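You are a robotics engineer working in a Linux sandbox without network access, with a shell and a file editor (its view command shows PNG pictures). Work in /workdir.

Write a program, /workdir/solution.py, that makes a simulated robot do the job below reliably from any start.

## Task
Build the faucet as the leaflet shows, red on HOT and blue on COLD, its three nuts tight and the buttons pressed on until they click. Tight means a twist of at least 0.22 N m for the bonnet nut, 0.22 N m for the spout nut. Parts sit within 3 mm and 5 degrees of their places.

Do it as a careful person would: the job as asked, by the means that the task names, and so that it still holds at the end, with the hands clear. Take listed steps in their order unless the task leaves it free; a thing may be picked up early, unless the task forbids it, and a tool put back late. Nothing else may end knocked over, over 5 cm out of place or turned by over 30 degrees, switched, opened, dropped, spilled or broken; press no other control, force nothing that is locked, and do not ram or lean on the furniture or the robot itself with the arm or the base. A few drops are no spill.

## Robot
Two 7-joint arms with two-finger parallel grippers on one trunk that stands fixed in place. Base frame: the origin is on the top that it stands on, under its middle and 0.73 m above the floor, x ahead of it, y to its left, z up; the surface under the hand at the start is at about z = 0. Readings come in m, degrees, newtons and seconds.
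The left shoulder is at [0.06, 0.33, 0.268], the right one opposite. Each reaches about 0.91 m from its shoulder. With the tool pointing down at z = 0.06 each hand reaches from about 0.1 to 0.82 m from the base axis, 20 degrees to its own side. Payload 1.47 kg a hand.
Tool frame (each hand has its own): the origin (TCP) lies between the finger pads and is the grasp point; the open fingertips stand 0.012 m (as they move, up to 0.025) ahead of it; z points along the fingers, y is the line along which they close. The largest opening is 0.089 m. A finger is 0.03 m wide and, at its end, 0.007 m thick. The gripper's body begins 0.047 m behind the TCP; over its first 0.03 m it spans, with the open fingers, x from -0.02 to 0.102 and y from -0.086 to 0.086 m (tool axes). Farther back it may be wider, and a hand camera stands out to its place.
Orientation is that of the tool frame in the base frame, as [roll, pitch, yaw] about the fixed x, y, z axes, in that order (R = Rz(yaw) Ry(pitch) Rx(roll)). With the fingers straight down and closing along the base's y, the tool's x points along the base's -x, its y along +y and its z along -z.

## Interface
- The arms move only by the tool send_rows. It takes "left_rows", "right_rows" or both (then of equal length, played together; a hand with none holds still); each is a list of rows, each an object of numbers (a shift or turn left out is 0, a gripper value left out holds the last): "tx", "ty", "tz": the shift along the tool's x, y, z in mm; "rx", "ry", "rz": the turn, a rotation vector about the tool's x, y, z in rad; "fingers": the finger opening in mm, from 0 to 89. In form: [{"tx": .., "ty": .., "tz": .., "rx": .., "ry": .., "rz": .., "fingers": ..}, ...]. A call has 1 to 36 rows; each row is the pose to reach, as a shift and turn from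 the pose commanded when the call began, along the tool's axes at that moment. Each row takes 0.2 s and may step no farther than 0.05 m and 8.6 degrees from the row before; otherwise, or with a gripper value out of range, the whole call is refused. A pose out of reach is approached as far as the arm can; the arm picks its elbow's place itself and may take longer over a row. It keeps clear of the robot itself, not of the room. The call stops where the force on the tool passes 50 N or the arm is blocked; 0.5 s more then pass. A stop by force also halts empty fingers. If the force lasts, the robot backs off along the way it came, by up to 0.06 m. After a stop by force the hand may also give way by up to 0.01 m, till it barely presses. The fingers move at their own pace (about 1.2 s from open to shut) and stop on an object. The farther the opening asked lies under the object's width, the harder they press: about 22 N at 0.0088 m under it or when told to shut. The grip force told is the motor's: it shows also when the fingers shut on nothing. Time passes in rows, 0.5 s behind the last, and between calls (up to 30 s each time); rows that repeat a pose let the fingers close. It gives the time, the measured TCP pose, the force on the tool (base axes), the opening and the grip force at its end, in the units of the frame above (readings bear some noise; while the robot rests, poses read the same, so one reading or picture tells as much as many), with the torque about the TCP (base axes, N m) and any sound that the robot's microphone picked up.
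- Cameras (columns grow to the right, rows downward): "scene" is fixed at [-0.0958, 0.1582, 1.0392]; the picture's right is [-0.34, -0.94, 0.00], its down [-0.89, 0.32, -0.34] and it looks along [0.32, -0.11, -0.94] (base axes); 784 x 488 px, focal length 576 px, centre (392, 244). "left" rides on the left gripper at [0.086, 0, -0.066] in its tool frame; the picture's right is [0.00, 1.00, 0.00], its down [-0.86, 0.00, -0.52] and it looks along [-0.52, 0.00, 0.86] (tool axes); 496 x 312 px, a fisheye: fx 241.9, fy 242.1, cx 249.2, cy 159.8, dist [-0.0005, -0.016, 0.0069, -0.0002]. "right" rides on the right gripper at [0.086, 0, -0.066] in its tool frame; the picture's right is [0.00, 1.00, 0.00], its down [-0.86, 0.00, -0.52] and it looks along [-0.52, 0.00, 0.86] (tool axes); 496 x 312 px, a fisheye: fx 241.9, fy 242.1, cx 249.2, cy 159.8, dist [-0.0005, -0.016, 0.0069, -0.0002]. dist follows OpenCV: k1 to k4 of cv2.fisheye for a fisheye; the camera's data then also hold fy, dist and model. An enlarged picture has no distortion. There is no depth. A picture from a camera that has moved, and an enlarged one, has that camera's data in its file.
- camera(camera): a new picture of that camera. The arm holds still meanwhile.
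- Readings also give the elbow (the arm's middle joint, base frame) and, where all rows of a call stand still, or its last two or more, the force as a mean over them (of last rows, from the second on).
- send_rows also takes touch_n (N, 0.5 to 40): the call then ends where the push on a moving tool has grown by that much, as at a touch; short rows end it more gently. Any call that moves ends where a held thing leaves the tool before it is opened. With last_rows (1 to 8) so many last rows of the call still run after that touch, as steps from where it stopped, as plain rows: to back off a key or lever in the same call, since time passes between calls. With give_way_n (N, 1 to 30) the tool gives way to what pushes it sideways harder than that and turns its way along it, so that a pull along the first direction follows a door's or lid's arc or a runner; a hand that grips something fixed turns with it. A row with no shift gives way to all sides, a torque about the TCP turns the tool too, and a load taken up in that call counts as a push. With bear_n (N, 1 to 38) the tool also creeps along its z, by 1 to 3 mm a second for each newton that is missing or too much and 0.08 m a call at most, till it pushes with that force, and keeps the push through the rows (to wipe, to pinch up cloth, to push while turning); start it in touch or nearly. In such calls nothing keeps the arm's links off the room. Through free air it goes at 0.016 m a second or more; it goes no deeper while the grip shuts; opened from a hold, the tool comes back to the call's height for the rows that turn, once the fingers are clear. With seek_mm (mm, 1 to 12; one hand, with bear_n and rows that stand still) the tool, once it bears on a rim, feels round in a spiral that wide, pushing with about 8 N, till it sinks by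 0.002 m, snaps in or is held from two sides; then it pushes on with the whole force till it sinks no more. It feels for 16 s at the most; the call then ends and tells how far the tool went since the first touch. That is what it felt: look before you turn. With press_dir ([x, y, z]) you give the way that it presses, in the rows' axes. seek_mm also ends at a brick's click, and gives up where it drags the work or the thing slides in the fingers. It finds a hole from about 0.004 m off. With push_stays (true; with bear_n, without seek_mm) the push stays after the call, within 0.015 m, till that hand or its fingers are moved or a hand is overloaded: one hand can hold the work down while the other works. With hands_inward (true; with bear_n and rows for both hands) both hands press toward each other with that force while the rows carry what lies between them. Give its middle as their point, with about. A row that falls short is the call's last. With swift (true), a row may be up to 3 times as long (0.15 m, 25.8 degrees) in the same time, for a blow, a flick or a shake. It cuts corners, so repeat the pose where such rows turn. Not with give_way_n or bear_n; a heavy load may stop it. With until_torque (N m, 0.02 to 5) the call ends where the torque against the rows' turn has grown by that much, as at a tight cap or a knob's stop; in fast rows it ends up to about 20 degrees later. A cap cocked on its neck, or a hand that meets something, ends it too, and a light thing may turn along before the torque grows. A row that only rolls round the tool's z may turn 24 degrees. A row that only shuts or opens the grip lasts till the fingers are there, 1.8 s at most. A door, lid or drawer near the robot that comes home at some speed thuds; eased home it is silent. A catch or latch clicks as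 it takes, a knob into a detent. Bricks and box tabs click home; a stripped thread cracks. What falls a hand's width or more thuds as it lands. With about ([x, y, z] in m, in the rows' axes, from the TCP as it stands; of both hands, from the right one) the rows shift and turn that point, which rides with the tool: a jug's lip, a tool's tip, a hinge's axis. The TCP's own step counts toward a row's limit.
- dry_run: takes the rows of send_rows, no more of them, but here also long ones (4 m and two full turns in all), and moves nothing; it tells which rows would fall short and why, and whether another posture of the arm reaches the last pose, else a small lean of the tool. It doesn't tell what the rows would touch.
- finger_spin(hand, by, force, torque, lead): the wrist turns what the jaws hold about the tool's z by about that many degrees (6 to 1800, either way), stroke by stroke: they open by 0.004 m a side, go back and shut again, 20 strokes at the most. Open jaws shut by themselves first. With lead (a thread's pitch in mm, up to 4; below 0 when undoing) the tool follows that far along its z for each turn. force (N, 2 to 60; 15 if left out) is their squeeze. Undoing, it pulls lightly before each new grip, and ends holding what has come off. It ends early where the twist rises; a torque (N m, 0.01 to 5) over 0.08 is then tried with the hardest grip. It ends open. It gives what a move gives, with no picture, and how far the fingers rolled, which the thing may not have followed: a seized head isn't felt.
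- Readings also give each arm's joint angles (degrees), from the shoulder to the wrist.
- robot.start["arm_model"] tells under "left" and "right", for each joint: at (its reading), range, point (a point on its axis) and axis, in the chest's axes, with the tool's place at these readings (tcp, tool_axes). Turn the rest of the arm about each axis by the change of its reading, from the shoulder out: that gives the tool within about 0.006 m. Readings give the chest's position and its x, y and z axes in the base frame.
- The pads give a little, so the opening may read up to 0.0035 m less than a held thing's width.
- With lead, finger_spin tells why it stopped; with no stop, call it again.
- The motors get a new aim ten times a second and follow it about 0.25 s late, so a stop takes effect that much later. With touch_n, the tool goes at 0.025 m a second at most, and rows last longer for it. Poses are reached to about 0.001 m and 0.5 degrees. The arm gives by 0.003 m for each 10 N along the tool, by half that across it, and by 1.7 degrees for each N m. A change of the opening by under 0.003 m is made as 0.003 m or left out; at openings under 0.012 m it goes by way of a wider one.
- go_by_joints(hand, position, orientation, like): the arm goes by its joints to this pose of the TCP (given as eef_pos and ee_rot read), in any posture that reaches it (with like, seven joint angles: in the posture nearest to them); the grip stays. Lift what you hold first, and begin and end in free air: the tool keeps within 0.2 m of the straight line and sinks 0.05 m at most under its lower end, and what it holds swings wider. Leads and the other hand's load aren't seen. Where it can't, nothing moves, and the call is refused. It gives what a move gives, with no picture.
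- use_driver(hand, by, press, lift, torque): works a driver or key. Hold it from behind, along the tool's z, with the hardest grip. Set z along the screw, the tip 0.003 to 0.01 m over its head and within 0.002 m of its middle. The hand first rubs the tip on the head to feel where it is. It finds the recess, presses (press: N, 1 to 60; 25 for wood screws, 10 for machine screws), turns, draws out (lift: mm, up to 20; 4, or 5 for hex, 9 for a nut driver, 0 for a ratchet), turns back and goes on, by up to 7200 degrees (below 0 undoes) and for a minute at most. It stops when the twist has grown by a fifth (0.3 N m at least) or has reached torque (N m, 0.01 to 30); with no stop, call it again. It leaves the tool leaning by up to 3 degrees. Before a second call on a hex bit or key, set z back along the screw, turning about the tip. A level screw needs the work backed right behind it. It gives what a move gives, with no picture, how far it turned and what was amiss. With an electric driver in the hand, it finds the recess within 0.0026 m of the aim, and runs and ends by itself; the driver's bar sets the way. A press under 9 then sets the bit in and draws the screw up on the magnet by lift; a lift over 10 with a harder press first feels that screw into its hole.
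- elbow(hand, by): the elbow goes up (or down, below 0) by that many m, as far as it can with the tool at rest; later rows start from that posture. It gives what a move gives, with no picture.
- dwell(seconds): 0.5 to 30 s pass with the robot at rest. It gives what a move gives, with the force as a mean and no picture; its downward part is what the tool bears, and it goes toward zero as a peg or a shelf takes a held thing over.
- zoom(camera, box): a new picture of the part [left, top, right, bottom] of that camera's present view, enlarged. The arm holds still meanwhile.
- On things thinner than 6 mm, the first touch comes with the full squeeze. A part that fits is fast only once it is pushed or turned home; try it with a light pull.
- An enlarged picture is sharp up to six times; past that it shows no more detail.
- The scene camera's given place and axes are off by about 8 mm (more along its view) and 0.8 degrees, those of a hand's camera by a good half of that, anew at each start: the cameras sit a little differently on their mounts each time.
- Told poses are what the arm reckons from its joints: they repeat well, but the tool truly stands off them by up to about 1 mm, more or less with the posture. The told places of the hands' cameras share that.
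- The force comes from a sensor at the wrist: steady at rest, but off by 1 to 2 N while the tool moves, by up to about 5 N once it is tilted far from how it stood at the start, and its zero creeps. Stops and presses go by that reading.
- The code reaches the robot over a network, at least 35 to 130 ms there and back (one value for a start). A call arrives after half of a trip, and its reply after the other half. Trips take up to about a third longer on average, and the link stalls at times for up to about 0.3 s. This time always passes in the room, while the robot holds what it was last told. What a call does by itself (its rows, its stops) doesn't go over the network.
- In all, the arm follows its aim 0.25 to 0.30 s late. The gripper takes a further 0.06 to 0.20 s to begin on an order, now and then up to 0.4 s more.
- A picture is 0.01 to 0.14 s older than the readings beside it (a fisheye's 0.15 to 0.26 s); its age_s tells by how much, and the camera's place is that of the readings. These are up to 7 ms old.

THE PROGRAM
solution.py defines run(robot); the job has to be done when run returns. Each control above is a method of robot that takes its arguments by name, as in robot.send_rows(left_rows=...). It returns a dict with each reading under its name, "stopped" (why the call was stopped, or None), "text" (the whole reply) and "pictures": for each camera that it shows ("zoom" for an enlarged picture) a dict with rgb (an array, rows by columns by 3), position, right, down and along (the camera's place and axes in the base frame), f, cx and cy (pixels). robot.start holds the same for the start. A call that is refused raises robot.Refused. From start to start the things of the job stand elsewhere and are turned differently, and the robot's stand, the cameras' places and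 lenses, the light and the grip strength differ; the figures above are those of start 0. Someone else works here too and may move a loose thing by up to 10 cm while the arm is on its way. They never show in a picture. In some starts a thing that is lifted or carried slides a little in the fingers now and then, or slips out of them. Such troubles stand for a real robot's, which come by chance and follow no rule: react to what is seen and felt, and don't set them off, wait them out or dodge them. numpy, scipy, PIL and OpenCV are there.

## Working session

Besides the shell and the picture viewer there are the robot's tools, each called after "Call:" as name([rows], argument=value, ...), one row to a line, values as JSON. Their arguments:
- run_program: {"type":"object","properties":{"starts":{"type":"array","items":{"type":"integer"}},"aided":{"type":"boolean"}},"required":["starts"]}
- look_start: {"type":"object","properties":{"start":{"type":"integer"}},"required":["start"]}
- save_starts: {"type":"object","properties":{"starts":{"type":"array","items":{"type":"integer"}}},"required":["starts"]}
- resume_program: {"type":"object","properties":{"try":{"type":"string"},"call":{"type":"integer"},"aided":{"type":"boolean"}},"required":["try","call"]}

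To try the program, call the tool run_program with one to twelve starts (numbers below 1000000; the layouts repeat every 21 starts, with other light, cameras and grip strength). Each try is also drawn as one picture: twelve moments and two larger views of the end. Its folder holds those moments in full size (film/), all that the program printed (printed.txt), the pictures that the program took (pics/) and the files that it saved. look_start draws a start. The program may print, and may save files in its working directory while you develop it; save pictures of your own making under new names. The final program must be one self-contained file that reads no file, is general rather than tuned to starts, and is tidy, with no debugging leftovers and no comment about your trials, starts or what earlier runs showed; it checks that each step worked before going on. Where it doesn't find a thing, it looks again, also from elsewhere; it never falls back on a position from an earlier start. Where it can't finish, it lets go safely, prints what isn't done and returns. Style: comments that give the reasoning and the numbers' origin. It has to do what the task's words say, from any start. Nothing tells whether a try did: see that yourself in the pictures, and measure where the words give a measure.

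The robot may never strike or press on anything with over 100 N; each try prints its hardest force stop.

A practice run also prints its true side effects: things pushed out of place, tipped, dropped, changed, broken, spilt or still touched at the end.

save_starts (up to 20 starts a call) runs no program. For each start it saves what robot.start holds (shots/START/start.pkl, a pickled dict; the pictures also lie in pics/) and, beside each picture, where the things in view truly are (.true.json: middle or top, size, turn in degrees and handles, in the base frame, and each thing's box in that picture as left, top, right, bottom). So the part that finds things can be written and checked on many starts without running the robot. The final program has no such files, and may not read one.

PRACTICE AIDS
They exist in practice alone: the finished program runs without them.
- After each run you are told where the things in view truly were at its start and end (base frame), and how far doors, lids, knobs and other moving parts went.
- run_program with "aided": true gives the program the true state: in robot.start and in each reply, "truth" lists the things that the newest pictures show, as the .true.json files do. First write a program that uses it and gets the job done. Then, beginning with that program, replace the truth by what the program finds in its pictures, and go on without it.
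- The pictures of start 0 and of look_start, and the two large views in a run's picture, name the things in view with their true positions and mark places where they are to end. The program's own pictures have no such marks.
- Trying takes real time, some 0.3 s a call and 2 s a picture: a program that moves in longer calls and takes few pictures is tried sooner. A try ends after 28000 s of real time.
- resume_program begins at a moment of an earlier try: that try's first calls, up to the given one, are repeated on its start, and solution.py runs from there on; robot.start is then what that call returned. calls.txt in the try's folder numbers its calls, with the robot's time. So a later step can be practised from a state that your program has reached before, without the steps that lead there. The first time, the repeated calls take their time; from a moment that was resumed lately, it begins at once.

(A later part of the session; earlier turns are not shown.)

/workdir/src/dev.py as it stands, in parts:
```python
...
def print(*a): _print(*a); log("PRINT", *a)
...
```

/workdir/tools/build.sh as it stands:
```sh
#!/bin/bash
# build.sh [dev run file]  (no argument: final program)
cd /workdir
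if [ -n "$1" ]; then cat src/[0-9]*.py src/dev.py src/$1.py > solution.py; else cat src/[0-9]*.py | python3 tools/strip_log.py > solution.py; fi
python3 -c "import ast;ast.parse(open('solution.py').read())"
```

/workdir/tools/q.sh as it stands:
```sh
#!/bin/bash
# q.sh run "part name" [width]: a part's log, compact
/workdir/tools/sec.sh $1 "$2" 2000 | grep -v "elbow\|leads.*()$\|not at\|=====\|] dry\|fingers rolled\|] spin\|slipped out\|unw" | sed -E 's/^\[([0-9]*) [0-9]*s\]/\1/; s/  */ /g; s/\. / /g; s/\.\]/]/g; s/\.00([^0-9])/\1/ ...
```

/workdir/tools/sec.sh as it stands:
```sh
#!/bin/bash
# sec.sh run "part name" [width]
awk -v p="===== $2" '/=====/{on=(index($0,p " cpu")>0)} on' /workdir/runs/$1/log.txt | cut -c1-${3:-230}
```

```bash
cd /workdir; cat src/60_handle.py
```

```text
# ---------------------------------------------------------------- picking up and passing on

FINGER_PLAY = 12.0  # how much wider than a part the jaws open for it
MEETING_PLACE = np.array([330.0, 0.0, 280.0])  # over the stand, where both arms are at ease even when level


class Handler(Lookout):
    """Gets a part into a hand, the right way up."""

    def grasp_pose(self, hold, floors):
        """The tool on a loose part, drawn back to keep the tips off what it rests on; and by how much."""
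        pose = hold.tool(hold.part.foot, hold.part.frame)
        tips = [[x, side * (hold.width / 2 + y), fingertip(hold.width)]
                for x in (-15, -5, 5, 15) for y in (0, 8) for side in (-1, 1)]
        back = max(0, rise_needed(pose.tcp + tips @ pose.axes.T, floors, 1.6)) / -pose.axes[2, 2]
        return pose.back(back), back

    def grasps(self, part, holds):
        """The ways to take a part that leave room for the hand, easiest first. Each is an arm, the
        poses from which it looks at the part and at which it grips, and the hold."""
        floors, things = self.bench.around(part)
        things = nearby(part.middle, things, 250)
        top, options = at_height(part.middle, part.top), []
        for hold in holds:
            pose, back = self.grasp_pose(hold, floors)
            # The boxes that stand for the fingers are generous, which a makeshift hold may use up.
            poses, room, least = [pose], np.inf, -1.0 if hold.end is None else 1.5
            while back <= hold.spare and room > least and len(poses) < 9:
                points = poses[-1].hand(hold.width + FINGER_PLAY)
                room = min(room, clearance(points, things), clearance(points, COLUMNS) - 4,
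                           np.inf if clearance(points, floors) > 0 else least)
                # It backs along the fingers' line, until the camera has a view and nothing is overhead.
                if len(poses) > 3 and not roofed(points, things):
                    break
                poses.append(poses[-1].back(28) if poses[1:] else hold.approach(pose))
            if not (3 < len(poses) < 9 and room > least):
                continue
            hover = poses[-1]
            sight = clearance(np.linspace(top, hover.tcp + hover.axes @ CAMERA_PLACE, 12)[1:], things + COLUMNS)
            # In degrees of lean, roughly: room for the fingers and for the camera's view count most.
            cost = (0.5 * angle_between(pose.axes[:, 2], -UP) + 2 * max(0, 10 - room) + np.clip(part.radius - sight, 0, 20)
                    + sum(40 for yaw in part.failed_yaws if abs(wrap(pose.yaw - yaw, 180)) < 25))
            if hold.end is None:
                cost += 4 * back
            else:  # a hold that is not ready takes a hand-over, or two if it covers the top
                cost += (abs(wrap(hold.pitch, 90)) * (0.5 + 8 / part.height) + 0.5 * abs(hold.width - part.kind.widths[hold.end])
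                         + (not hold.ready) * (160 if hold.end == TOP else 100))
            options += [(cost + 0.2 * max(0, strain + 30) + 0.02 * abs(arm.wrist_turn(pose)) + 3 * arm.parked
                         + 0.015 * flat(pose.tcp - arm.shoulder), arm, [hover, pose], hold)
                        for arm in self.arms for strain in [max(arm.strain(pose), arm.strain(hover))] if strain <= 0]
        chosen = []
        for _, arm, (hover, pose), hold in sorted(options, key=lambda option: option[0]):
            if not any(arm is rival and abs(wrap(pose.yaw - other.yaw)) < 40 and abs(pose.lean - other.lean) < 12
                       for rival, (_, other), _ in chosen):
                chosen.append((arm, [hover, pose], hold))
        return chosen

    def proper_grasps(self, part):
        """The plate is too long to be lifted clear of the deck by a leaning hand, or from under its edge."""
        holds = table_holds(part)
        if part.kind_name == "plate" and part.top < 20:
            holds = [hold for hold in holds if abs(wrap(hold.pitch, 180)) < 10 and not roofed(part.outline(), self.bench.stand())]
        return self.grasps(part, holds)

    def unblock(self, part):
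        """Makes room around a part: sets a loose neighbour aside, or else slides the part itself."""
        for other in self.bench.parts:
            if other is not part and other.foot is not None and not other.done \
                    and flat(other.middle - part.middle) < part.extent + other.extent + 50:
                foot, other.foot = other.foot, None
                helps = self.proper_grasps(part)
                other.foot = foot
                if helps and other.axis[2] > 0.99 and not first_floor(other.kind_name) and self.proper_grasps(other):
                    log("set aside", other.name)
                    return self.set_down(self.pick(other))
        self.slide(part)

    def slide(self, part):
        """Slides a part to where there is room, with one corner of the shut fingers: hooked into its
        hole if it has one, or else pressing on its top."""
        start, hub = part.foot, part.foot + part.height / 4 * part.axis
        top = at_height(hub, tops(nearby(hub, part.prisms(), 0)).max())
        others = self.bench.around(part)[1] + COLUMNS
        shadows = [thing[:3] + [-np.inf] + thing[4:] for thing in others]  # under the deck there is no room either
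        outline = part.outline() * [1, 1, 0] + UP
        moves = []
        for distance, direction in product((25, 45, 70), range(0, 360, 15)):
            rooms = [clearance(outline + d * heading(direction), shadows) for d in range(0, distance + 1, 5)]
            if min(rooms) > min(rooms[0], 2) - 0.5:
                moves.append((0.4 * distance - min(rooms[-1], 35), distance * heading(direction)))
        ways = []
        for cost, move in sorted(moves, key=lambda move: move[0])[:12]:
            part.foot = start + move
            cost += 100 * (not self.proper_grasps(part))
            part.foot = start
            for yaw, lean in product(range(0, 360, 20), (22, 34, 48, -22, -34)):
                pose = Pose(top, yaw, lean)
                pose = pose.moved(-pose.axes @ [-15 * np.sign(lean), 0, fingertip(0)])
                poses = [pose.moved(6 * UP).back(80), pose, pose.moved(1.3 * move)]
                hands = [p.hand(0) for p in (poses[0], pose.moved(6 * UP), pose.moved(-5 * UP), poses[2].moved(-5 * UP))]
                room = clearance(np.vstack(hands), others + [TABLE])
                # The corner's steep side leads, as its flat side would ride up out of a hole.
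                askew = abs(wrap(yaw + 180 * (lean > 0) - bearing(move)))
                ways += [(cost + 3 * max(0, 10 - room) + 0.2 * max(0, strain + 30) + 0.3 * askew + abs(lean) / 2, arm, poses, move)
                         for arm in self.arms for strain in [max(map(arm.strain, poses))] if room > 0 > strain]
        arm, poses, move = self.reachable([way[1:] for way in sorted(ways, key=lambda way: way[0])])
        log("slide", part.name, arm.name, poses[1], move)
        self.go(arm, poses[0], fingers=40)
        self.look_closely(arm, part)
        pose = poses[1].moved(part.foot - start)
        arm.fingers(0)
        arm.feel(pose.moved(6 * UP), 8, 15)
        if arm.feel(pose.moved(-5 * UP), 4, 1.5):
            arm.send([arm.pose] * 4 + arm.between(arm.pose, arm.pose.moved(move), 4), bear_n=4, press_dir=(-UP @ arm.axes).tolist())
            play = 0.0
        else:
            play = 10.0  # from the hole's middle to its wall
            arm.feel(arm.pose.moved(move + play * unit(move)), 12)
        log("slid", play, arm.tcp - pose.tcp, arm.force)
        part.foot = part.foot + at_height(arm.tcp - pose.tcp, 0) - play * unit(move)
        arm.line(arm.pose.moved(-play / 3 * unit(move)).at_height(pose.tcp[2] + 6), 4)
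        arm.line(arm.pose.back(80))

    def grip(self, arm, hold, foot, frame):
        """Shuts the jaws on a part that has this pose."""
        arm.fingers(0)
        log("gripped", hold.part.name, arm.gap, arm.reply[arm.name + "_finger_force"], arm.force)
        if not hold.width - 5.5 < arm.gap < hold.width + 4:  # the pads give by up to 3.5 mm, and rubber by more
            arm.fingers(hold.width + FINGER_PLAY)
            raise Trouble("the fingers did not close on it")
        # The jaws centre the part between them, and square it to their faces.
        arm.hold = hold._replace(foot=np.where([1, 0, 1], (foot - arm.tcp) @ arm.axes, hold.foot))

    def line_up(self, part):
        """Brings a hand to where it sees that the part is as the grasp was planned for."""
        for _ in range(4):
            ways = self.proper_grasps(part)
            if part.failed_yaws[1:] or not part.rests(part.frame, 18):  # then a deep grip matters most
                ways = self.grasps(part, makeshift_holds(part))[:6] + ways
            elif len(ways) < 3:
                ways += self.grasps(part, makeshift_holds(part))
            if not ways:
                self.unblock(part)
                continue
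            arm, (hover, _), hold = self.reachable(ways)
            log("plan", part.name, arm.name, hover, "end", hold.end, "pitch", hold.pitch, len(ways))
            self.go(arm, hover, fingers=hold.width + FINGER_PLAY)
            if self.look_closely(arm, part) < 5:
                return arm, hold
        raise Trouble("the hand does not get lined up with it")

    def pick(self, part):
        try:
            arm, hold = self.line_up(part)
        except Trouble:
            part.lose(part.last_place if part.foot is None else part.middle)
            raise
        pose, _ = self.grasp_pose(hold, self.bench.around(part)[0])
        hover, foot, frame = arm.pose, part.foot, part.frame
        part.failed_yaws.append(pose.yaw)
        part.lose(part.middle)
        try:
            if (arm.feel(hold.approach(pose).back(10), 15, 15) or arm.feel(pose, 8)) and np.linalg.norm(arm.tcp - pose.tcp) > 2.5:
                log("met", arm.tcp - pose.tcp, arm.force)
                raise Trouble("the fingers met something on their way to it")
            self.grip(arm, hold, foot, frame)
            dev_lifted(self, arm)
            if roofed(arm.body(pose), self.bench.things()):
                arm.move([pose.moved(3 * UP)] + arm.between(pose.moved(3 * UP), hover.moved(3 * UP), 6))
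            else:
                arm.send(arm.between(arm.pose, pose.moved(30 * UP), 6))
                if arm.tcp[2] < pose.tcp[2] + 20:  # folded up close to its shoulder, the arm can rise only outward
                    log("outward", arm.tcp - pose.tcp, arm.joints)
                    arm.line(hover, 6)
        except Trouble:
            arm.line(hover)
            raise
        part.failed_yaws = []
        return arm

    def set_down(self, arm):
        """Puts the held part on the freest spot of the table nearby, if possible as it will stay."""
        part, hold = arm.hold.part, arm.hold
        rests = [(0, part.settled(LEVEL))] if hold.ready else [(0, part.settled(part.frame)), (40, part.frame)]
        things, ways = self.bench.obstacles()[1:] + COLUMNS, []
        spots = grid((150, 500), (-400, 400), 25)
        # Close to a column, the arms are folded too tightly to take it up again in the usual way.
        rooms = np.minimum(plan_distances(spots, things).min(1), plan_distances(spots, COLUMNS).min(1) - 100)
        costs = 0.05 * flat(spots - arm.tcp) - np.minimum(rooms, 70)
        for index, yaw, (cost, rest) in product(np.argsort(costs)[:30], range(0, 360, 30), rests):
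            frame, offset = part.stance(yawed(yaw) @ rest)
            pose = hold.tool(spots[index] + offset, frame)
            fall = max(0, 1 - pose.hand(hold.width + 8)[:, 2].min())
            pose = pose.moved(fall * UP)
            room = min(clearance(arm.body(p), things) for p in (pose, pose.moved(50 * UP)))
            if room > 10 and arm.strain(pose) < -10 and not roofed(arm.body(pose), things):
                ways.append((cost + costs[index] + 8 * fall - min(room, 50) + 0.05 * abs(arm.wrist_turn(pose)), pose))
        _, (above, pose), _ = self.reachable([(arm, [pose.moved(12 * UP), pose], None)
                                              for _, pose in sorted(ways, key=lambda way: way[0])])
        self.go(arm, above)
        for _ in range(2):  # the force's reading may jump by a few newtons as the hand sets off
            if not arm.feel(pose.moved(-3 * UP), 5, 1.5) or arm.tcp[2] < pose.tcp[2] + 2:
                break
        log("set down", part.name, arm.held_pose()[0], arm.tcp - pose.tcp, arm.force)
        self.let_go(arm)
        self.bench.record(part, Fit(1.0, part.foot, part.frame))
        arm.line(hold.approach(arm.pose))

    def let_go(self, arm):
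        part, width = arm.hold.part, arm.hold.width
        part.foot, part.frame = arm.held_pose()
        arm.hold = None
        arm.fingers(width + 8)

    def meetings(self, giver, taker):
        """Ways to pass a part on, as the giver's pose, and the taker's hold and pose; easiest first.
        The hands point at each other, or form a V that is open at the top."""
        hold, things, options = giver.hold, self.bench.things(), []
        for take in next_holds(hold):
            between = unit(hold.frame[2] - take.frame[2])  # in the part's axes, from the giver to the taker
            for spin in range(0, 360, 15):
                toward = [0.0, -giver.side, 0.0]
                frame = frame_around(np.array(toward)) @ yawed(spin) @ frame_around(between).T
                foot = MEETING_PLACE - frame @ (hold.frame.T @ (fingertip(hold.width) * UP - hold.foot))
                give, pose = hold.tool(foot, frame), take.tool(foot, frame)
                room = hand_distances((pose.back(5).hand(take.width + 8) - give.tcp) @ give.axes, hold.width).min()
                strain = max(giver.strain(give), taker.strain(pose), taker.strain(pose.back(150)))
                if room > -2 and strain < 0 and clearance(np.vstack([giver.body(give), pose.hand(89)]), things) > 15:
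                    # Best with the fingers pointing down, and the cameras on top.
                    options.append((sum(60 * p.axes[2, 2] - 30 * p.axes[2, 0] + 0.1 * abs(arm.wrist_turn(p))
                                        for arm, p in ((giver, give), (taker, pose))) + 5 * max(0, 3 - room), give, take, pose))
        return [option[1:] for option in sorted(options, key=lambda option: option[0])]

    def hand_over(self, giver):
        """Passes a part that was picked up on its side or upside down to the other hand."""
        taker = self.arms[giver is self.arms[0]]
        part = giver.hold.part
        for give, take, pose in self.meetings(giver, taker)[:8]:
            self.make_room(giver)
            if giver.can_follow(giver.route(give, self.bench.obstacles())):
                self.go(giver, give)
                giver.raise_elbow()
                if taker.can_follow(taker.route(pose.back(150), self.bench.obstacles()) + [pose]):
                    break
        else:
            raise Trouble("the hands cannot meet")
        log("meet", part.name, give, pose, take.end)
        self.travel(taker, pose.back(150), fingers=89)
        taker.raise_elbow()
        try:
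            self.take_over(giver, taker, take)
        finally:
            empty = giver if taker.hold else taker
            empty.line(empty.pose.back(40), 8)
            empty.line(empty.pose.back(100))
            self.park(empty)
        part.frame = LEVEL if take.end == TOP else DOWNWARD
        return taker

    def take_over(self, giver, taker, take):
        """The two arms disagree by up to 4 mm, so the taker goes by what it sees itself."""
        part, (foot, frame) = take.part, giver.held_pose()
        middle, views = foot + frame @ part.centre, []
        for aside in (-40, 40):
            pose = take.tool(foot, frame).back(30 + part.extent / 2 + part.height / 2)
            taker.line(pose.moved(aside * pose.axes[:, 1]))
            views.append(taker.zoom(middle, min(part.extent, 100) + 16))
        turns = LEVEL if part.kind.period else frame_around(frame[:, 2]).T[:2]
        fit = fit_outline(views, part.kind.model, foot, frame, 9, np.diag([5.0, 5.0, 5.0]), turns, giver.hides)
        keep_all("meet", part.name, views, foot, frame, giver.tcp, giver.axes, giver.gap)
        log("met", part.name, fit.score, "off", (fit.foot + fit.frame @ part.centre - middle) @ pose.axes, angle_between(fit.frame[:, 2], frame[:, 2]), true_hold(giver))
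        if fit.score < 0.3:
            raise Trouble("the other hand does not see it between the fingers")
        pose = take.tool(fit.foot, fit.frame)
        taker.line(take.approach(pose), fingers=take.width + 8)
        taker.feel(pose.back(5), 5, 3.0)
        if taker.feel(pose, 4, 0.7):  # on a short part, the two pairs of fingertips meet
            taker.line(taker.pose.back(0.8))
        short = (pose.tcp - taker.tcp) @ pose.axes[:, 2]
        log("felt", short, take.spare, taker.force, giver.force)
        if short > take.spare:
            raise Trouble("the other hand does not get its fingers around it")
        self.grip(taker, take, fit.foot, fit.frame)
        width, giver.hold = giver.hold.width, None
        giver.fingers(width + FINGER_PLAY)
        log("passed", taker.force, giver.force)
```

```bash
cd /workdir; cat src/70_job.py src/90_run.py src/dev.py src/dev_run.py src/dev_drop.py src/dev_x.py; cat tools/rs.sh
```

```text
# ---------------------------------------------------------------- the job

NUT_TORQUE = 0.32  # N m: the 0.22 asked for, with a margin for the wrist sensor's drift
THREAD_PITCH = 1.5
SPOUT_DRAG = 2.0  # how far its nut takes the spout along, clockwise, as it gets tight
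# The fingers' gap for pressing a part home, clear of the post or stem that sticks out through it.
STRADDLE = {"plate": 40, "ring": 32, "spout": 32, "shroud": 14, "handle": 12}
# A push of over 5 N swivels these in the pads. With its foot that low, each is left to the fingertips.
WELL_ON = {"spout": 113, "handle": 141}


class Job(Handler):
    def place(self, arm, part, height):
        """The point at that height on the axis of the part's post, as this arm reckons it."""
        return at_height(arm.posts[self.bench.side(part.post)], height)

    def square_yaw(self, part):
        return bearing(self.bench.frame[:, 0]) + {"plate": 90, "spout": 180}.get(part.kind_name, 0)

    def fitting_frame(self, arm):
        """The held part's turn on its post: square to the stand, and the easiest for the arm."""
        part, things = arm.hold.part, self.bench.things() + COLUMNS
        points = hand_points(arm.hold.width + 8)
        points = points[points[:, 2] < -15]

        def cost(frame):
            pose = arm.hold.tool(self.place(arm, part, part.kind.stop), frame)
            room = clearance(pose.tcp + points @ pose.axes.T, things)
            # The posts were measured with the wrist within 70 degrees of the working yaw.
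            return (max(0, abs(wrap(pose.yaw - self.working_yaw(arm))) - 45) + 20 * max(0, 10 - room)
                    + 0.3 * abs(arm.wrist_turn(pose) - arm.wrist_turn(arm.pose)) + 50 * max(0, arm.strain(pose) + 5))

        square = self.square_yaw(part) + SPOUT_DRAG * (part.kind_name == "spout")
        return min(map(yawed, square + np.arange(0, 360, part.kind.period or 5)), key=cost)

    def measure_on_post(self, arm, part, frame):
        """The part's best fit anywhere along its post; the seat wins unless another is clearly better."""
        kind, place = part.kind, self.place(arm, part, 0)
        view = arm.zoom(at_height(place, kind.seat + part.height), 34 + kind.period / 12)
        model, turns = (kind.model.hub(), []) if part.kind_name == "spout" else (kind.model, [UP] * bool(kind.period))
        slack, hidden = np.diag([0.5, 0.5, 2]), self.bench.screen(part, place)
        fits = [part.painted([view], fit_outline([view], model, at_height(place, z), frame, 2, slack, turns, hidden))
                for z in np.arange(kind.seat, kind.entry + 3, 4)]
        keep("after", part.name, view, place, frame, arm.tcp, arm.axes, arm.gap, truth_of(part))
        log("on post", part.name, fits[0].score, fits[0].foot - at_height(place, kind.seat), "best", max(fits, key=by_score)[:2], "yaw", bearing(fits[0].frame[:, 0]), truth_of(part))
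        return max(fits, key=lambda fit: fit.score * (1.2 if fit is fits[0] else 1))

    def lower(self, arm):
        """Brings the held part over its post and down as far as the hand can take it."""
        part, frame = arm.hold.part, self.fitting_frame(arm)
        kind, spout = part.kind, part.kind_name == "spout"
        self.go(arm, arm.hold.tool(self.place(arm, part, kind.entry + 15), frame))
        self.look_in_hand(arm)
        arm.feel(arm.hold.tool(self.place(arm, part, kind.entry + 3), frame), 4)
        goal = arm.hold.tool(self.place(arm, part, kind.stop - 1), frame).tcp[2]
        force, deep_enough = 5 if part.kind_name in WELL_ON else 12, WELL_ON.get(part.kind_name, kind.stop + 2)
        for attempt in range(3):
            arm.feel(arm.pose.at_height(goal), force, 1.5, give_way_n=1)  # the chamfers then steer the hand
            height = arm.held_pose()[0][2]
            log("lowered", part.name, arm.held_pose()[0] - self.place(arm, part, 0), "force", arm.force, arm.pose[1:], true_hold(arm))
            if height < deep_enough or attempt == 2:
                break
            arm.send([arm.pose] * 2, bear_n=min(force, 8), seek_mm=4, press_dir=(-UP @ arm.axes).tolist())
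            log("sought", part.name, arm.held_pose()[0] - self.place(arm, part, 0), "force", arm.force)
            arm.line(arm.pose.moved(UP))
        if spout:  # if it has swivelled, its hub is higher than the hand reckons
            height = max(height, self.measure_on_post(arm, part, frame).foot[2] - 3)
        if height > WELL_ON.get(part.kind_name, max(deep_enough, kind.entry - 4)):
            arm.line(arm.pose.moved((kind.entry + 10 - arm.held_pose()[0][2]) * UP), 6)
            raise Trouble("it does not go onto its post")
        self.let_go(arm)
        part.on_post = True

    def go_over_post(self, arm, part, height, gap):
        """Brings the empty hand upright over the part's post, and only there changes the fingers' gap."""
        pose = Pose(self.place(arm, part, height), arm.pose.yaw)
        if flat(arm.tcp - pose.tcp) > 25 and (part.kind_name != "spout" or not part.on_post):
            pose = pose._replace(yaw=self.working_yaw(arm))
        self.go(arm, pose, margin=8)
        if abs(arm.gap - gap) > 3:
            arm.fingers(gap)

    def tighten(self, arm, part):
        """Runs a nut down with the wrist, which turns about the tool's own axis."""
        kind = part.kind
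        reach = kind.tips + fingertip(kind.widths[TOP])  # from the nut's foot to the TCP
        place = self.place(arm, part, min(part.foot[2], kind.stop + 1) + reach)
        if np.linalg.norm(arm.tcp - place) > 15:
            self.go_over_post(arm, part, place[2] + 30, kind.widths[TOP] + FINGER_PLAY)
        pose = Pose(place, arm.pose.yaw)
        arm.line(pose.moved(3 * UP))
        arm.line(pose)
        for _ in range(6):  # a call makes two to three of the four and a half turns
            stopped = arm.command("finger_spin", by=1440, force=15, torque=NUT_TORQUE, lead=THREAD_PITCH)
            log("spin", arm.pose, arm.tcp[2] - reach, arm.gap, arm.reply[arm.name + "_ft_torque"])
            if stopped and arm.tcp[2] - reach > kind.seat + 3.5:  # askew: turned back, it drops into the thread's start
                arm.command("finger_spin", by=-450, force=30, lead=-THREAD_PITCH)
            elif stopped and "torque asked for" in stopped:
                return
        raise Trouble("it does not get tight")

    def press(self, arm, part):
        """Pushes a part home with the fingertips; tells whether it then feels seated."""
        gap, kind = STRADDLE.get(part.kind_name, 0), part.kind
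        reach = part.height + fingertip(gap)  # from the part's foot to the TCP
        self.go_over_post(arm, part, max(kind.entry, part.top) + fingertip(gap) + 10, gap)
        arm.feel(arm.pose.at_height(kind.seat + reach - 14), 25, 1.2)  # the arm gives by 8 mm under that force
        log("pressed", part.name, arm.tcp[2] - reach - kind.seat, arm.force)
        return abs(arm.tcp[2] - reach - kind.seat) < 2.5

    def seal_is_in(self, arm, part):
        """Straight down its bore, a seal that lies flat is a black ring around the brass floor."""
        top = self.place(arm, part, part.kind.seat + part.height)
        pose = Pose(top, self.working_yaw(arm), 17)
        self.go(arm, pose._replace(tcp=at_height(top, 240) - pose.axes @ CAMERA_PLACE), fingers=45)
        view = arm.zoom(top, 18)
        ring, floor = (view.share("black", top + radius * heading(np.arange(0, 360, 10.0))) for radius in (7, 1.5))
        keep("bore", part.name, view, top, truth_of(part))
        log("bore", ring, floor, truth_of(part))
        return ring > 0.7 and floor < 0.5

    def see_on_post(self, arm, part):
        """Looks whether the part is on its post, and notes how it sits there."""
        if part.kind_name == "seal":
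            fit = Fit(float(self.seal_is_in(arm, part)), self.place(arm, part, part.kind.seat), LEVEL)
        else:
            self.go_over_post(arm, part, 185, max(arm.gap, 45))
            fit = self.measure_on_post(arm, part, yawed(part.yaw))
        part.foot, part.frame, part.on_post = fit.foot, fit.frame, True
        if fit.score < 0.33:
            part.lose(self.place(arm, part, part.kind.entry))
        return part.on_post

    def sits_right(self, arm, part):
        if not self.see_on_post(arm, part):
            raise Trouble("it is not on its post")
        askew = abs(wrap(part.yaw - self.square_yaw(part), 90)) if part.kind_name == "handle" else 0
        return abs(part.foot[2] - part.kind.seat) < 2.5 and askew < 3.5

    def square_spout(self, arm):
        """Tells whether the spout still points straight ahead after its nut was tightened. If not,
        shutting the jaws around its tube turns it back."""
        (spout,) = self.bench.named("spout")
        foot, square = self.place(arm, spout, spout.kind.seat), yawed(self.square_yaw(spout))
        self.go(arm, Pose(at_height(foot + square @ [90, 0, 0], 250), self.working_yaw(arm)), fingers=60)
        view = arm.zoom(foot + square @ [75, 0, 45], 100)
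        turned = [(square @ yawed(angle), 0 * UP) for angle in np.arange(-20, 20.1, 0.5)]
        spout.frame = max((spout.painted([view], fit) for fit in try_stances(view, SPOUT, turned, foot, 0.5, 0.4)),
                          key=by_score).frame
        keep("spout", "spout", view, foot, square, truth_of(spout))
        log("spout yaw", wrap(spout.yaw - self.square_yaw(spout)), truth_of(spout), self.square_yaw(spout))
        if abs(wrap(spout.yaw - self.square_yaw(spout))) < 3:
            return True
        pose = tube_hold(spout, 90, 0).tool(foot, square @ yawed(SPOUT_DRAG / 2))
        self.go(arm, pose.moved(50 * UP), fingers=89)
        arm.feel(pose, 8)
        arm.fingers(20)
        arm.fingers(60)
        arm.line(pose.moved(50 * UP))
        return False

    def finish(self, arm, part):
        """Makes a part that is on its post fast, and checks it. What does not sit right is taken
        off again by the next attempt, except for a nut, which that one tightens anew."""
        if part.kind_name.endswith("nut"):
            self.tighten(arm, part)
            part.done = self.sits_right(arm, part) and (part.kind_name != "spout nut" or self.square_spout(arm))
        elif part.kind_name in ("spout", "button"):
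            part.on_post = self.press(arm, part) or self.sits_right(arm, part)
            part.done = part.on_post and (part.kind_name == "spout" or "snap" in arm.heard)
        else:
            if not (seated := self.sits_right(arm, part)):
                self.press(arm, part)
                seated = self.sits_right(arm, part)
            part.on_post = part.done = seated
        if not part.done:
            raise Trouble("it does not sit right")
        part.foot = self.place(arm, part, part.kind.seat)

    def empty_hands(self):
        for arm in self.arms:
            if arm.hold:
                part = arm.hold.part
                self.set_down(arm)
                part.lose(part.middle)  # after a mishap it may not have sat in the fingers as reckoned

    def fit(self, part):
        """One attempt to fit a part, from wherever the last attempt left it."""
        self.empty_hands()
        arm = min(self.arms, key=lambda arm: arm.parked)
        if part.foot is None:
            fell_at_post = part.last_place is not None and flat(part.last_place - self.place(arm, part, 0)) < 20
            if not (fell_at_post and self.see_on_post(arm, part)):
                self.find(part)
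        if not part.on_post:
            arm = self.pick(part)
            if arm.hold.awkward:
                self.empty_hands()
                self.find(part)
                arm = self.pick(part)
            if arm.hold.end is None:
                raise Trouble("it lies so that no hand gets a good hold of it")
            while not arm.hold.ready:
                arm = self.hand_over(arm)
            self.lower(arm)
        self.finish(arm, part)

    def build(self):
        persist("the survey", self.survey, 3)
        for part in self.bench.parts:
            for arm in self.arms:
                arm.heard = ""
            persist("the " + part.name, lambda: self.fit(part), 10)

    def withdraw(self):
        persist("putting a part down", self.empty_hands, 3)
        for arm in self.arms:
            persist("clearing the hands", lambda: self.park(arm), 3)


def persist(name, step, attempts):
    for _ in range(attempts):
        try:
            return step()
        except Trouble as trouble:
            print(f"Trouble with {name}: {trouble}")
    raise Trouble(f"{attempts} attempts at {name} have failed")


def run(robot):
    job = Job(robot)
    for stage in (job.build, job.withdraw):
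        try:
            stage()
        except Trouble as trouble:
            print("Giving up:", trouble)
    missing = [part.name for part in job.bench.parts if not part.done]
    print("Not done: " + ", ".join(missing) if missing else "The faucet is built.")


import pickle, os, time
np.set_printoptions(precision=1, suppress=True, linewidth=250)
DEV = dict(calls=0, truth={}, clock=0.0)
def fmt(a):
    if isinstance(a, (float, np.floating)): return "%.2f" % a
    if isinstance(a, (tuple, list)): return "(" + " ".join(fmt(x) for x in a) + ")"
    if isinstance(a, dict): return " ".join(str(k) + "=" + fmt(x) for k, x in a.items())
    return str(a)
def log(*a):
    if a[0] == "dry ok": return
    with open("log.txt", "a") as f: _print("[%d %.0fs]" % (DEV["calls"], DEV["clock"]), *[fmt(x) for x in a], file=f)
import builtins; _print = builtins.print
def print(*a): _print(*a); log("PRINT", *a)
def sounds(r):
    known = ("stops so far", "clock", "left", "right", "chest", "head pan")
    return [l[:330].replace("; the commanded pose is now the measured one", "") for l in r["text"].split("\n") if not l.startswith(known) and "changed by as much" not in l and l.strip()]
def log_reply(arm):
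    s = sounds(arm.reply)
    if s: log("   reply", s)
TRUE_NAME = {"plate": "cover plate", "diverter": "spray diverter", "ring": "bearing ring", "spout": "swivel spout", "seal": "valve seal", "shroud": "valve shroud", "handle": "cross handle"}
def truths(part):
    n = TRUE_NAME.get(part.kind_name, part.name if part.kind_name in ("cartridge", "button") else part.kind_name)
    return [t for t in DEV.get("latest", []) if t["name"] == n]
def truth_of(part): return [(np.array(t["centre"]) * 1000, t["foot_top_z"][0] * 1000, t["yaw"], t["tilt"]) for t in truths(part)]
def true_hold(arm):
    T = truth_of(arm.hold.part)
    if not T: return ""
    foot, frame = arm.held_pose(); c = foot + frame @ ([83, 0, 41.5] if arm.hold.part.kind_name == "spout" else [0, 0, arm.hold.part.height / 2])
    t = min(T, key=lambda t: np.linalg.norm(t[0] - c))
    return "TRUE shift %s tilt %s" % ((t[0] - c) @ arm.axes, t[3])
class Counting:
    def __init__(self, robot): self.r = robot; self.start = robot.start; self.Refused = robot.Refused
    def __getattr__(self, name):
        def call(**kw):
            DEV["calls"] += 1; out = getattr(self.r, name)(**kw)
            if out.get("truth"): DEV["latest"] = out["truth"]
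            DEV["clock"] = out.get("clock", DEV["clock"])
            return out
        return call
def keep(tag, kind, view, *rest):
    d = dict(view.__dict__); d.pop("fields"); d["rgb"] = cv2.imencode(".png", view.rgb[..., ::-1])[1]
    with open("kept.pkl", "ab") as f: pickle.dump((DEV["calls"], tag, kind, d, rest), f)
def keep_all(tag, kind, views, *rest):
    for v in views: keep(tag, kind, v, *rest)
def dev_lifted(job, arm): pass
def packed(v):
    d = dict(v.__dict__); d["fields"] = {}; d["rgb"] = cv2.imencode(".png", v.rgb)[1]; return d
def unpacked(d):
    v = View.__new__(View); v.__dict__.update(d); v.rgb = cv2.imdecode(d["rgb"], 1); return v
def save_state(job):
    if not os.path.exists("first.pkl"): pickle.dump({(a.name, s): [packed(v) for v in vs] for (a, s), vs in job.first_views.items()}, open("first.pkl", "wb"))
    P = job.bench.parts
    st = dict(bench={k: v for k, v in job.bench.__dict__.items() if k != "parts"}, parts=[{k: v for k, v in p.__dict__.items() if k != "kind"} for p in P],
              arms=[dict(mount=a.mount, parked=a.parked, gains=a.gains, posts=a.posts, lens=a.lens, bias=a.bias, heard=a.heard) for a in job.arms],
              holds=[a.hold and (P.index(a.hold.part), tuple(a.hold[1:])) for a in job.arms], calls=DEV["calls"])
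    pickle.dump(st, open("state_%d.pkl" % DEV["calls"], "wb"))
def restore(job, path):
    st = pickle.load(open(path, "rb")); job.bench.__dict__.update(st["bench"]); DEV["calls"] += st["calls"]
    for p, d in zip(job.bench.parts, st["parts"]): p.__dict__.update(d)
    for a, d, h in zip(job.arms, st["arms"], st["holds"]):
        a.__dict__.update(d); a.hold = h and Hold(job.bench.parts[h[0]], *h[1]); a.read(a.reply); a.resume()
    names = {a.name: a for a in job.arms}
    job.first_views = {(names[n], s): [unpacked(d) for d in ds] for (n, s), ds in pickle.load(open(os.path.dirname(path) + "/first.pkl", "rb")).items()}
    return job
def resumed(robot, path):
    robot = Counting(robot)
    robot.start = dict(robot.dwell(seconds=0.5), pictures=pickle.load(open("/workdir/shots/0/start.pkl", "rb"))["pictures"])
    return restore(Job(robot), path)
_fit, _run = Job.fit, run
def fit(self, part):
    if part.done: return
    save_state(self); log("=====", part.name, "cpu", time.process_time()); return _fit(self, part)
Job.fit = fit
def guarded(f):
    try: f()
    except Exception:
        import traceback; log("CRASH", traceback.format_exc()); raise
def carry_on(robot, path, upto=99):
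    job = resumed(robot, path); job.survey = lambda: None
    def go():
        try: job.build()
        except Trouble as t: print("Giving up:", t)
        job.withdraw()
    guarded(go)


def run(robot): guarded(lambda: _run(Counting(robot)))

_lower, FORCED = Job.lower, set()
def lower(self, arm):
    part = arm.hold.part
    rng = np.random.default_rng(int(abs(arm.posts[0][0] + arm.tcp[1]) * 1000) + SEED)
    if part.name in FORCED or rng.random() > CHANCE.get(part.kind_name, CHANCE["other"]): return _lower(self, arm)
    FORCED.add(part.name)
    goal = arm.hold.tool(self.place(arm, part, part.kind.entry + 15), self.fitting_frame(arm))
    route = arm.route(goal, self.bench.obstacles())
    if not arm.can_follow(route): return _lower(self, arm)
    k = rng.integers(1, len(route))
    if k > 20: arm.move(route[:k - 20]); route = route[k - 20:]; k = 20
    rows = arm.rows(route[:k + 1])
    for r in rows[k - 1:]: r["fingers"] = float(arm.hold.width + 8)
    arm.call("send_rows", **{arm.name + "_rows": rows}); arm.resume()
    log("FORCED", part.name, k, len(route), route[k - 1].tcp + route[k - 1].axes @ arm.hold.foot)
    arm.fingers(0)
    log("STILL HELD"); return _lower(self, arm)
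Job.lower = lower
def build(self):
    persist("the survey", self.survey, 3)
    for part in self.bench.parts:
        if part.kind_name in ("handle", "button") and not [p for p in self.bench.named("cartridge") if p.post == part.post][0].done: continue
        if part.kind_name == "spout nut" and not self.bench.named("spout")[0].done: continue
        for arm in self.arms: arm.heard = ""
        try: persist("the " + part.name, lambda: self.fit(part), 4)
        except Trouble as t: self.robot.camera(camera="scene"); log("FAILED", part.name, truth_of(part))
Job.build = build
SEED, CHANCE = 1, {"other": 0.6, "plate": 1}
def run(robot): guarded(lambda: _run(Counting(robot)))
def run(robot):
    job = resumed(robot, '/workdir/runs/045_start124/state_460.pkl')
    def go():
        try:
            for part in job.bench.parts[:15]:
                for arm in job.arms: arm.heard = ""
                persist("the " + part.name, lambda: job.fit(part), 4)
        except Trouble as t: print("Giving up:", t)
        log("END", [truth_of(p) for p in job.bench.parts[:15][-2:]])
    guarded(go)
#!/bin/bash
# rs.sh run state last_part_index [attempts]: builds a program that carries on from that state up to a part
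cat > /workdir/src/dev_x.py <<F
def run(robot):
    job = resumed(robot, '/workdir/runs/$1/state_$2.pkl')
    def go():
        try:
            for part in job.bench.parts[:$3]:
                for arm in job.arms: arm.heard = ""
                persist("the " + part.name, lambda: job.fit(part), ${4:-4})
        except Trouble as t: print("Giving up:", t)
        log("END", [truth_of(p) for p in job.bench.parts[:$3][-2:]])
    guarded(go)
F
/workdir/tools/build.sh dev_x
```

```bash
cd /workdir; tools/build.sh; cp -r src old/src8; tools/q.sh 045_start121 "cold seal" 330 | head -60; grep ===== runs/045_start121/log.txt | head -20; cat tools/why.py; cat tools/off.py
```

```text
162 plan right ([160 -221 96] 45 -32 0) end 0 pitch 32 5
165 look 0.81 [130 -252 0.5] off [1.6 0 0.5] yaw 0 0.00
168 gripped 16 28 [-1 -0.4 0.3]
173 reply (stopped in row 1 (right hand): the held thing left the tool)
173 DROPPED [133 -247 29] ([138 -243 64] 44 -32 0.18)
183 inspect [133 -247 0] 0.82 -> 0.65 [126 -284 6.5] tilt 0.77 (([359 53 80] 73 -89 0) ([126 -285 7] 0 -52 180))
200 PRINT Trouble with the: no hand can get there
209 inspect [126 -284 0] 0.83 -> 0.63 [126 -283 6.7] tilt 0.60 (([359 53 80] 73 -89 0) ([126 -285 7] 0 -52 180))
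227 PRINT Trouble with the: no hand can get there
237 inspect [126 -283 0] 0.86 -> 0.86 [126 -284 6.6] tilt 0.97 (([359 53 80] 73 -89 0) ([126 -285 7] 0 -52 180))
253 PRINT Trouble with the: no hand can get there
262 inspect [126 -284 0] 0.85 -> 0.85 [126 -284 6.7] tilt 0 (([359 53 80] 73 -89 0) ([126 -285 7] 0 -52 180))
278 PRINT Trouble with the: no hand can get there
287 inspect [126 -284 0] 0.82 -> 0.76 [127 -283 6.8] tilt 0 (([359 53 80] 73 -89 0) ([126 -285 7] 0 -52 180))
303 PRINT Trouble with the: no hand can get there
312 inspect [127 -283 0] 0.84 -> 0.74 [126 -283 6.5] tilt 1.52 (([359 53 80] 73 -89 0) ([126 -285 7] 0 -52 180))
330 PRINT Trouble with the: no hand can get there
339 inspect [126 -283 0] 0.89 -> 0.78 [126 -283 6.9] tilt 1.37 (([359 53 80] 73 -89 0) ([126 -285 7] 0 -52 180))
357 PRINT Trouble with the: no hand can get there
366 inspect [126 -283 0] 0.82 -> 0.74 [127 -283 7] tilt 0.19 (([359 53 80] 73 -89 0) ([126 -285 7] 0 -52 180))
384 PRINT Trouble with the: no hand can get there
393 inspect [127 -283 0] 0.82 -> 0.63 [127 -283 6.8] tilt 0.73 (([359 53 80] 73 -89 0) ([126 -285 7] 0 -52 180))
411 PRINT Trouble with the: no hand can get there
411 PRINT Giving up: 10 attempts at the have failed
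411 PRINT Not done:, hot cartridge, cold cartridge, ring, hot bonnet nut, cold bonnet nut, spout, hot shroud, cold shroud, spout nut, hot handle, cold handle, hot button, cold button
[103 123s] ===== plate cpu 124.27
[122 158s] ===== diverter cpu 125.52
[141 197s] ===== hot seal cpu 126.51
[161 236s] ===== cold seal cpu 127.38
[174 257s] ===== cold seal cpu 128.45
[200 290s] ===== cold seal cpu 131.16
[227 325s] ===== cold seal cpu 133.99
[253 359s] ===== cold seal cpu 136.85
[278 389s] ===== cold seal cpu 139.65
[303 419s] ===== cold seal cpu 142.40
[330 453s] ===== cold seal cpu 145.22
[357 489s] ===== cold seal cpu 147.97
[384 522s] ===== cold seal cpu 150.69
exec(open('/workdir/tools/off.py').read())
def log(*a): _print(*[fmt(x) for x in a])
class Fake:
    start=pickle.load(open('/workdir/shots/0/start.pkl','rb'))
def job_of(run,n): return restore(Job(Fake()),'/workdir/runs/%s/state_%d.pkl'%(run,n))
def part_of(job,name): return [p for p in job.bench.parts if p.name==name][0]
def label(job,t):
    b=job.bench
    for n,L in [('stand',b.stand()),('leaflet',b.leaflet),('holder',b.holders),('column',COLUMNS)]+[(p.name,p.prisms()) for p in b.parts if p.foot is not None]:
        for i,q in enumerate(L):
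            if np.allclose(q,t): return '%s%d'%(n,i)
def why(job,p,n=5,holds=None):
    b=job.bench; floors,things=b.around(p); things=things+COLUMNS
    log(p.name,p.foot,'axis',p.axis,'yaw',p.yaw,'stand',b.middle,'floors',[label(job,f) for f in floors[1:]]); rows=[]; cnt=[0,0,0]
    for hold in holds or table_holds(p):
        pose,back=job.grasp_pose(hold,floors); near=hold.approach(pose); hv=near.back(56)
        pts=np.vstack([q.hand(hold.width+12) for q in (pose,near,near.back(28),hv)])
        st=min(max(a.strain(pose),a.strain(hv)) for a in job.arms); cnt[0]+=1; cnt[1]+=st<=0; cnt[2]+=back<=hold.spare
        c=[clearance(pts,things),clearance(pts,floors)]
        t=things[np.argmin([clearance(pts,[t]) for t in things])]; k=distances(pts,[t]).argmin()
        if back<=hold.spare: rows.append((min(c[0],c[1]+1.5,-st),fmt(pose),'end %s back %.1f/%.1f strain %.0f'%(hold.end,back,hold.spare,st),fmt(c),label(job,t),(pts[k]-pose.tcp)@pose.axes))
    _print('  holds/reach/depth',cnt)
    for r in sorted(rows,key=lambda r:-r[0])[:n]: _print('  ',*r[1:])
def last_state(run,c): return max(k for k in (int(f.split('_')[-1][:-4]) for f in glob.glob('/workdir/runs/%s/state_*.pkl'%run)) if k<=c)
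if __name__=='__main__' and len(sys.argv)>3:
    for k in range(1,len(sys.argv),3):
        job=job_of(sys.argv[k],int(sys.argv[k+1])); why(job,part_of(job,sys.argv[k+2]))
"""offline harness: exec the sources, load kept views"""
import glob,pickle,sys,time
src="".join(open(f).read() for f in sorted(glob.glob('/workdir/src/[0-9]*.py')) if True)+open('/workdir/src/dev.py').read()
exec(compile(src,'solution','exec'))
def log(*a): pass
def kept(run,tag=None,kind=None):
    out=[]
    for path in sorted(glob.glob('/workdir/runs/%s*/kept.pkl'%run)):
        f=open(path,'rb')
        while True:
            try: c,t,k,d,rest=pickle.load(f)
            except EOFError: break
            if (tag and t!=tag) or (kind and k!=kind): continue
            v=View.__new__(View); v.__dict__.update(d); v.fields={}; v.rgb=np.ascontiguousarray(cv2.imdecode(d['rgb'],1)[...,::-1])
            n=path.split('/')[-2]
            out.append((n[:3]+'s'+n[9:]+':%d'%c,k,v,rest))
    return out
def draw(v,sets,gamma=1.0,label=''):
    im=np.ascontiguousarray((255*(v.rgb[...,::-1]/255.)**gamma).astype(np.uint8))
    for pts,col in sets:
        for p in v.project(pts):
            if abs(p).max()<5000: cv2.circle(im,tuple(np.int32(np.round(p*8))),9,col,-1,cv2.LINE_AA,3)
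    cv2.putText(im,label,(4,18),0,0.6,(0,255,0),2)
    return im
def ol(v,model,fit,col=(0,255,0)): return model.outline(fit.foot,fit.frame,v.eye)[0],col
def sheet(ims,cols,size,path='/workdir/v/a.png'):
    t=[]
    for im in ims:
        s=size/max(im.shape[:2]); r=cv2.resize(im,None,fx=s,fy=s,interpolation=cv2.INTER_AREA if s<1 else cv2.INTER_CUBIC)
        o=np.zeros((size,size,3),np.uint8); o[:r.shape[0],:r.shape[1]]=r[:size,:size]; t.append(o)
    while len(t)%cols: t.append(0*t[0])
    cv2.imwrite(path,np.vstack([np.hstack(t[k:k+cols]) for k in range(0,len(t),cols)]))
SURVEYS=['023_start%d'%k for k in (0,1,2,4)]+['024_start%d'%k for k in (3,5,7,9,11,13,15,17)]
def survey_of(run):
    K=[x for x in kept(run,'survey') if x[0].split(':')[0]==run[:3]+'s'+run[9:]]
    return K,pickle.load(open('/workdir/runs/%s/truth.pkl'%run,'rb'))
def crop(v,p,r,sets=(),label='',n=300):
    w=View.__new__(View); w.__dict__.update(v.__dict__); c=v.project(p); h=r*v.px_per_mm(p); s=n/2/h
    w.rgb=cv2.warpAffine(v.rgb,np.array([[s,0,n/2-s*c[0]],[0,s,n/2-s*c[1]]]),(n,n),flags=cv2.INTER_CUBIC); w.f=v.f*s; w.centre=(v.centre-c)*s+n/2
    return draw(w,sets,label=label)
def bench_of(run):
    d=pickle.load(open('/workdir/runs/%s/bench.pkl'%run,'rb')); b=Bench(); P=d.pop('parts'); b.__dict__.update(d)
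    for p,(f,fr) in zip(b.parts,P): p.foot,p.frame=f,fr
    return b
```

```bash
cd /workdir; grep -a "dry " runs/045_start121/log.txt | sed -n 1,8p | cut -c1-900; python3 - <<'E'
import pickle
s=pickle.load(open('shots/0/start.pkl','rb'))
print([j['range'] for j in s['arm_model']['right']['joints']] if 'joints' in s['arm_model']['right'] else s['arm_model']['right'])
E
```

```text
[184 266s] dry right hand would fall short: row 3 (row 3: the arm would meet the robot's body; short by 0.006 m and 0.0 degrees; no clear posture reaches the last pose from here; it does with the tool turned by [-2.0, -13.0, 7.0] degrees about the base axes) [ 14.3 -19.9  15.  161.6   3.2  75.8  -5. ] (([ 175.4 -255.1   90.4] 30.74 -40.00 0.00)) ([ 135.  -279.1   34.5] 30.74 -40.00 0.00)
[188 277s] dry left hand would fall short: row 36 (row 36: the arm would meet the robot's body; short by 0.029 m and 0.0 degrees; no clear posture reaches the last pose from here) [-20.6 -15.4 -33.3 104.9  -8.4  88.  -82.5] (([264.4 684.9 373.2] -29.90 0.00 0.00) ([384.1 612.9 344.8] -20.92 0.00 0.00) ([495.  466.7 309.3] -9.69 0.00 0.00) ([536.4 317.5 280.9] -0.70 0.00 0.00) ([514.6 116.3 245.4] 10.53 0.00 0.00) ([435.4 -34.  217. ] 19.51 0.00 0.00) ([ 267.3 -178.   181.5] 30.74 0.00 0.00) ([ 267.3 -178.   153.1] 30.74 -32.00 0.00) ([ 175.4 -255.1  117.5] 30.74 -40.00 0.00)) ([ 135.  -279.1   34.5] 30.74 -40.00 0.00)
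[189 277s] dry left hand would fall short: row 36 (row 36: the arm would meet the robot's body; short by 0.035 m and 0.0 degrees; no clear posture reaches the last pose from here) [-20.6 -15.4 -33.3 104.9  -8.4  88.  -82.5] (([264.4 684.9 372.6] -29.90 0.00 0.00) ([407.6 609.8 333.7] -49.79 0.00 0.00) ([520.2 476.1 294.9] -69.69 0.00 0.00) ([572.1 335.7 263.8] -85.60 0.00 0.00) ([573.7 137.  254.3] -105.49 0.00 0.00) ([536.9  16.4 201.6] -117.43 0.00 0.00) ([ 412.3 -164.8  162.8] -137.32 0.00 0.00) ([ 303.1 -250.5  131.7] -149.26 0.00 0.00) ([ 223.1 -250.5  100.6] -149.26 32.00 0.00)) ([ 130.  -282.1   29.5] -149.26 48.00 0.00)
[190 277s] dry left hand would fall short: row 36 (row 36: the arm would meet the robot's body; short by 0.024 m and 0.0 degrees; no clear posture reaches the last pose from here) [-20.6 -15.4 -33.3 104.9  -8.4  88.  -82.5] (([264.4 684.9 372.8] -29.90 0.00 0.00) ([384.8 613.3 342.7] -47.58 0.00 0.00) ([496.8 466.7 305. ] -69.69 0.00 0.00) ([538.8 316.7 274.8] -87.37 0.00 0.00) ([517.2 113.9 237.1] -109.47 0.00 0.00) ([437.5 -37.9 207. ] -127.15 0.00 0.00) ([ 267.7 -183.4  169.3] -149.26 0.00 0.00) ([ 241.8 -205.1  139.1] -149.26 24.00 0.00) ([ 198.7 -241.2  101.4] -149.26 64.00 0.00)) ([ 133.9 -279.8   27.5] -149.26 64.00 0.00)
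[194 283s] dry right hand would fall short: row 14 (row 14: the arm would meet the robot's body; short by 0.008 m and 0.0 degrees; no clear posture reaches the last pose from here; it does with the tool turned by [-2.0, -13.0, 7.0] degrees about the base axes) [ 15.  -38.3  11.3 124.3   7.   93.2  -6.5] (([ 294.1 -182.9  350.5] 30.79 -6.58 -0.08) ([ 289.6 -208.   234. ] 30.75 -33.32 -0.02) ([ 213.  -241.4  152. ] 30.74 -40.00 0.00) ([ 175.4 -255.1   90.4] 30.74 -40.00 0.00)) ([ 135.  -279.1   34.5] 30.74 -40.00 0.00)
[198 290s] dry left hand would fall short: row 36 (row 36: the arm would meet the robot's body; short by 0.029 m and 0.0 degrees; no clear posture reaches the last pose from here) [-20.6 -15.4 -33.3 104.9  -8.4  88.  -82.5] (([264.4 684.9 373.2] -29.90 0.00 0.00) ([384.1 612.9 344.8] -20.92 0.00 0.00) ([495.  466.7 309.3] -9.69 0.00 0.00) ([536.4 317.5 280.9] -0.70 0.00 0.00) ([514.6 116.3 245.4] 10.53 0.00 0.00) ([435.4 -34.  217. ] 19.51 0.00 0.00) ([ 267.3 -178.   181.5] 30.74 0.00 0.00) ([ 267.3 -178.   153.1] 30.74 -32.00 0.00) ([ 175.4 -255.1  117.5] 30.74 -40.00 0.00)) ([ 135.  -279.1   34.5] 30.74 -40.00 0.00)
[199 290s] dry left hand would fall short: row 36 (row 36: the arm would meet the robot's body; short by 0.035 m and 0.0 degrees; no clear posture reaches the last pose from here) [-20.6 -15.4 -33.3 104.9  -8.4  88.  -82.5] (([264.4 684.9 372.6] -29.90 0.00 0.00) ([407.6 609.8 333.7] -49.79 0.00 0.00) ([520.2 476.1 294.9] -69.69 0.00 0.00) ([572.1 335.7 263.8] -85.60 0.00 0.00) ([573.7 137.  254.3] -105.49 0.00 0.00) ([536.9  16.4 201.6] -117.43 0.00 0.00) ([ 412.3 -164.8  162.8] -137.32 0.00 0.00) ([ 303.1 -250.5  131.7] -149.26 0.00 0.00) ([ 223.1 -250.5  100.6] -149.26 32.00 0.00)) ([ 130.  -282.1   29.5] -149.26 48.00 0.00)
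[200 290s] dry left hand would fall short: row 36 (row 36: the arm would meet the robot's body; short by 0.024 m and 0.0 degrees; no clear posture reaches the last pose from here) [-20.6 -15.4 -33.3 104.9  -8.4  88.  -82.5] (([264.4 684.9 372.8] -29.90 0.00 0.00) ([384.8 613.3 342.7] -47.58 0.00 0.00) ([496.8 466.7 305. ] -69.69 0.00 0.00) ([538.8 316.7 274.8] -87.37 0.00 0.00) ([517.2 113.9 237.1] -109.47 0.00 0.00) ([437.5 -37.9 207. ] -127.15 0.00 0.00) ([ 267.7 -183.4  169.3] -149.26 0.00 0.00) ([ 241.8 -205.1  139.1] -149.26 24.00 0.00) ([ 198.7 -241.2  101.4] -149.26 64.00 0.00)) ([ 133.9 -279.8   27.5] -149.26 64.00 0.00)
{'at': [57.41, -24.0, -20.4, 124.77, -8.3, 78.01, -139.59], 'range': [[-175.0, 175.0], [-116.0, 118.0], [-175.0, 175.0], [-3.0, 181.0], [-175.0, 175.0], [-95.0, 178.0], [-175.0, 175.0]], 'point': [[0.06, -0.33, 0.0], [0.06, -0.33, 0.0], [-0.0042, -0.4304, 0.2677], [0.0355, -0.4024, 0.2877], [0.31, -0.1835, 0.2915], [0.31, -0.1835, 0.2915], [0.3679, -0.1342, 0.1945]], 'axis': [[0.0, 0.0, 1.0], [-0.8426, 0.5386, 0.0], [-0.219, -0.3426, 0.9136], [-0.6182, 0.7731, 0.1418], [0.745, 0.6338, -0.2079], [-0.6479, 0.7617, 0.0005], [-0.0004, 0.0003, -1.0]], 'slides': [False, False, False, False, False, False, False], 'tcp': [0.3678, -0.1342, 0.0447], 'tool_axes': [[-1.0, 0.0004, 0.0004], [0.0004, 1.0, 0.0003], [-0.0004, 0.0003, -1.0]]}
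```

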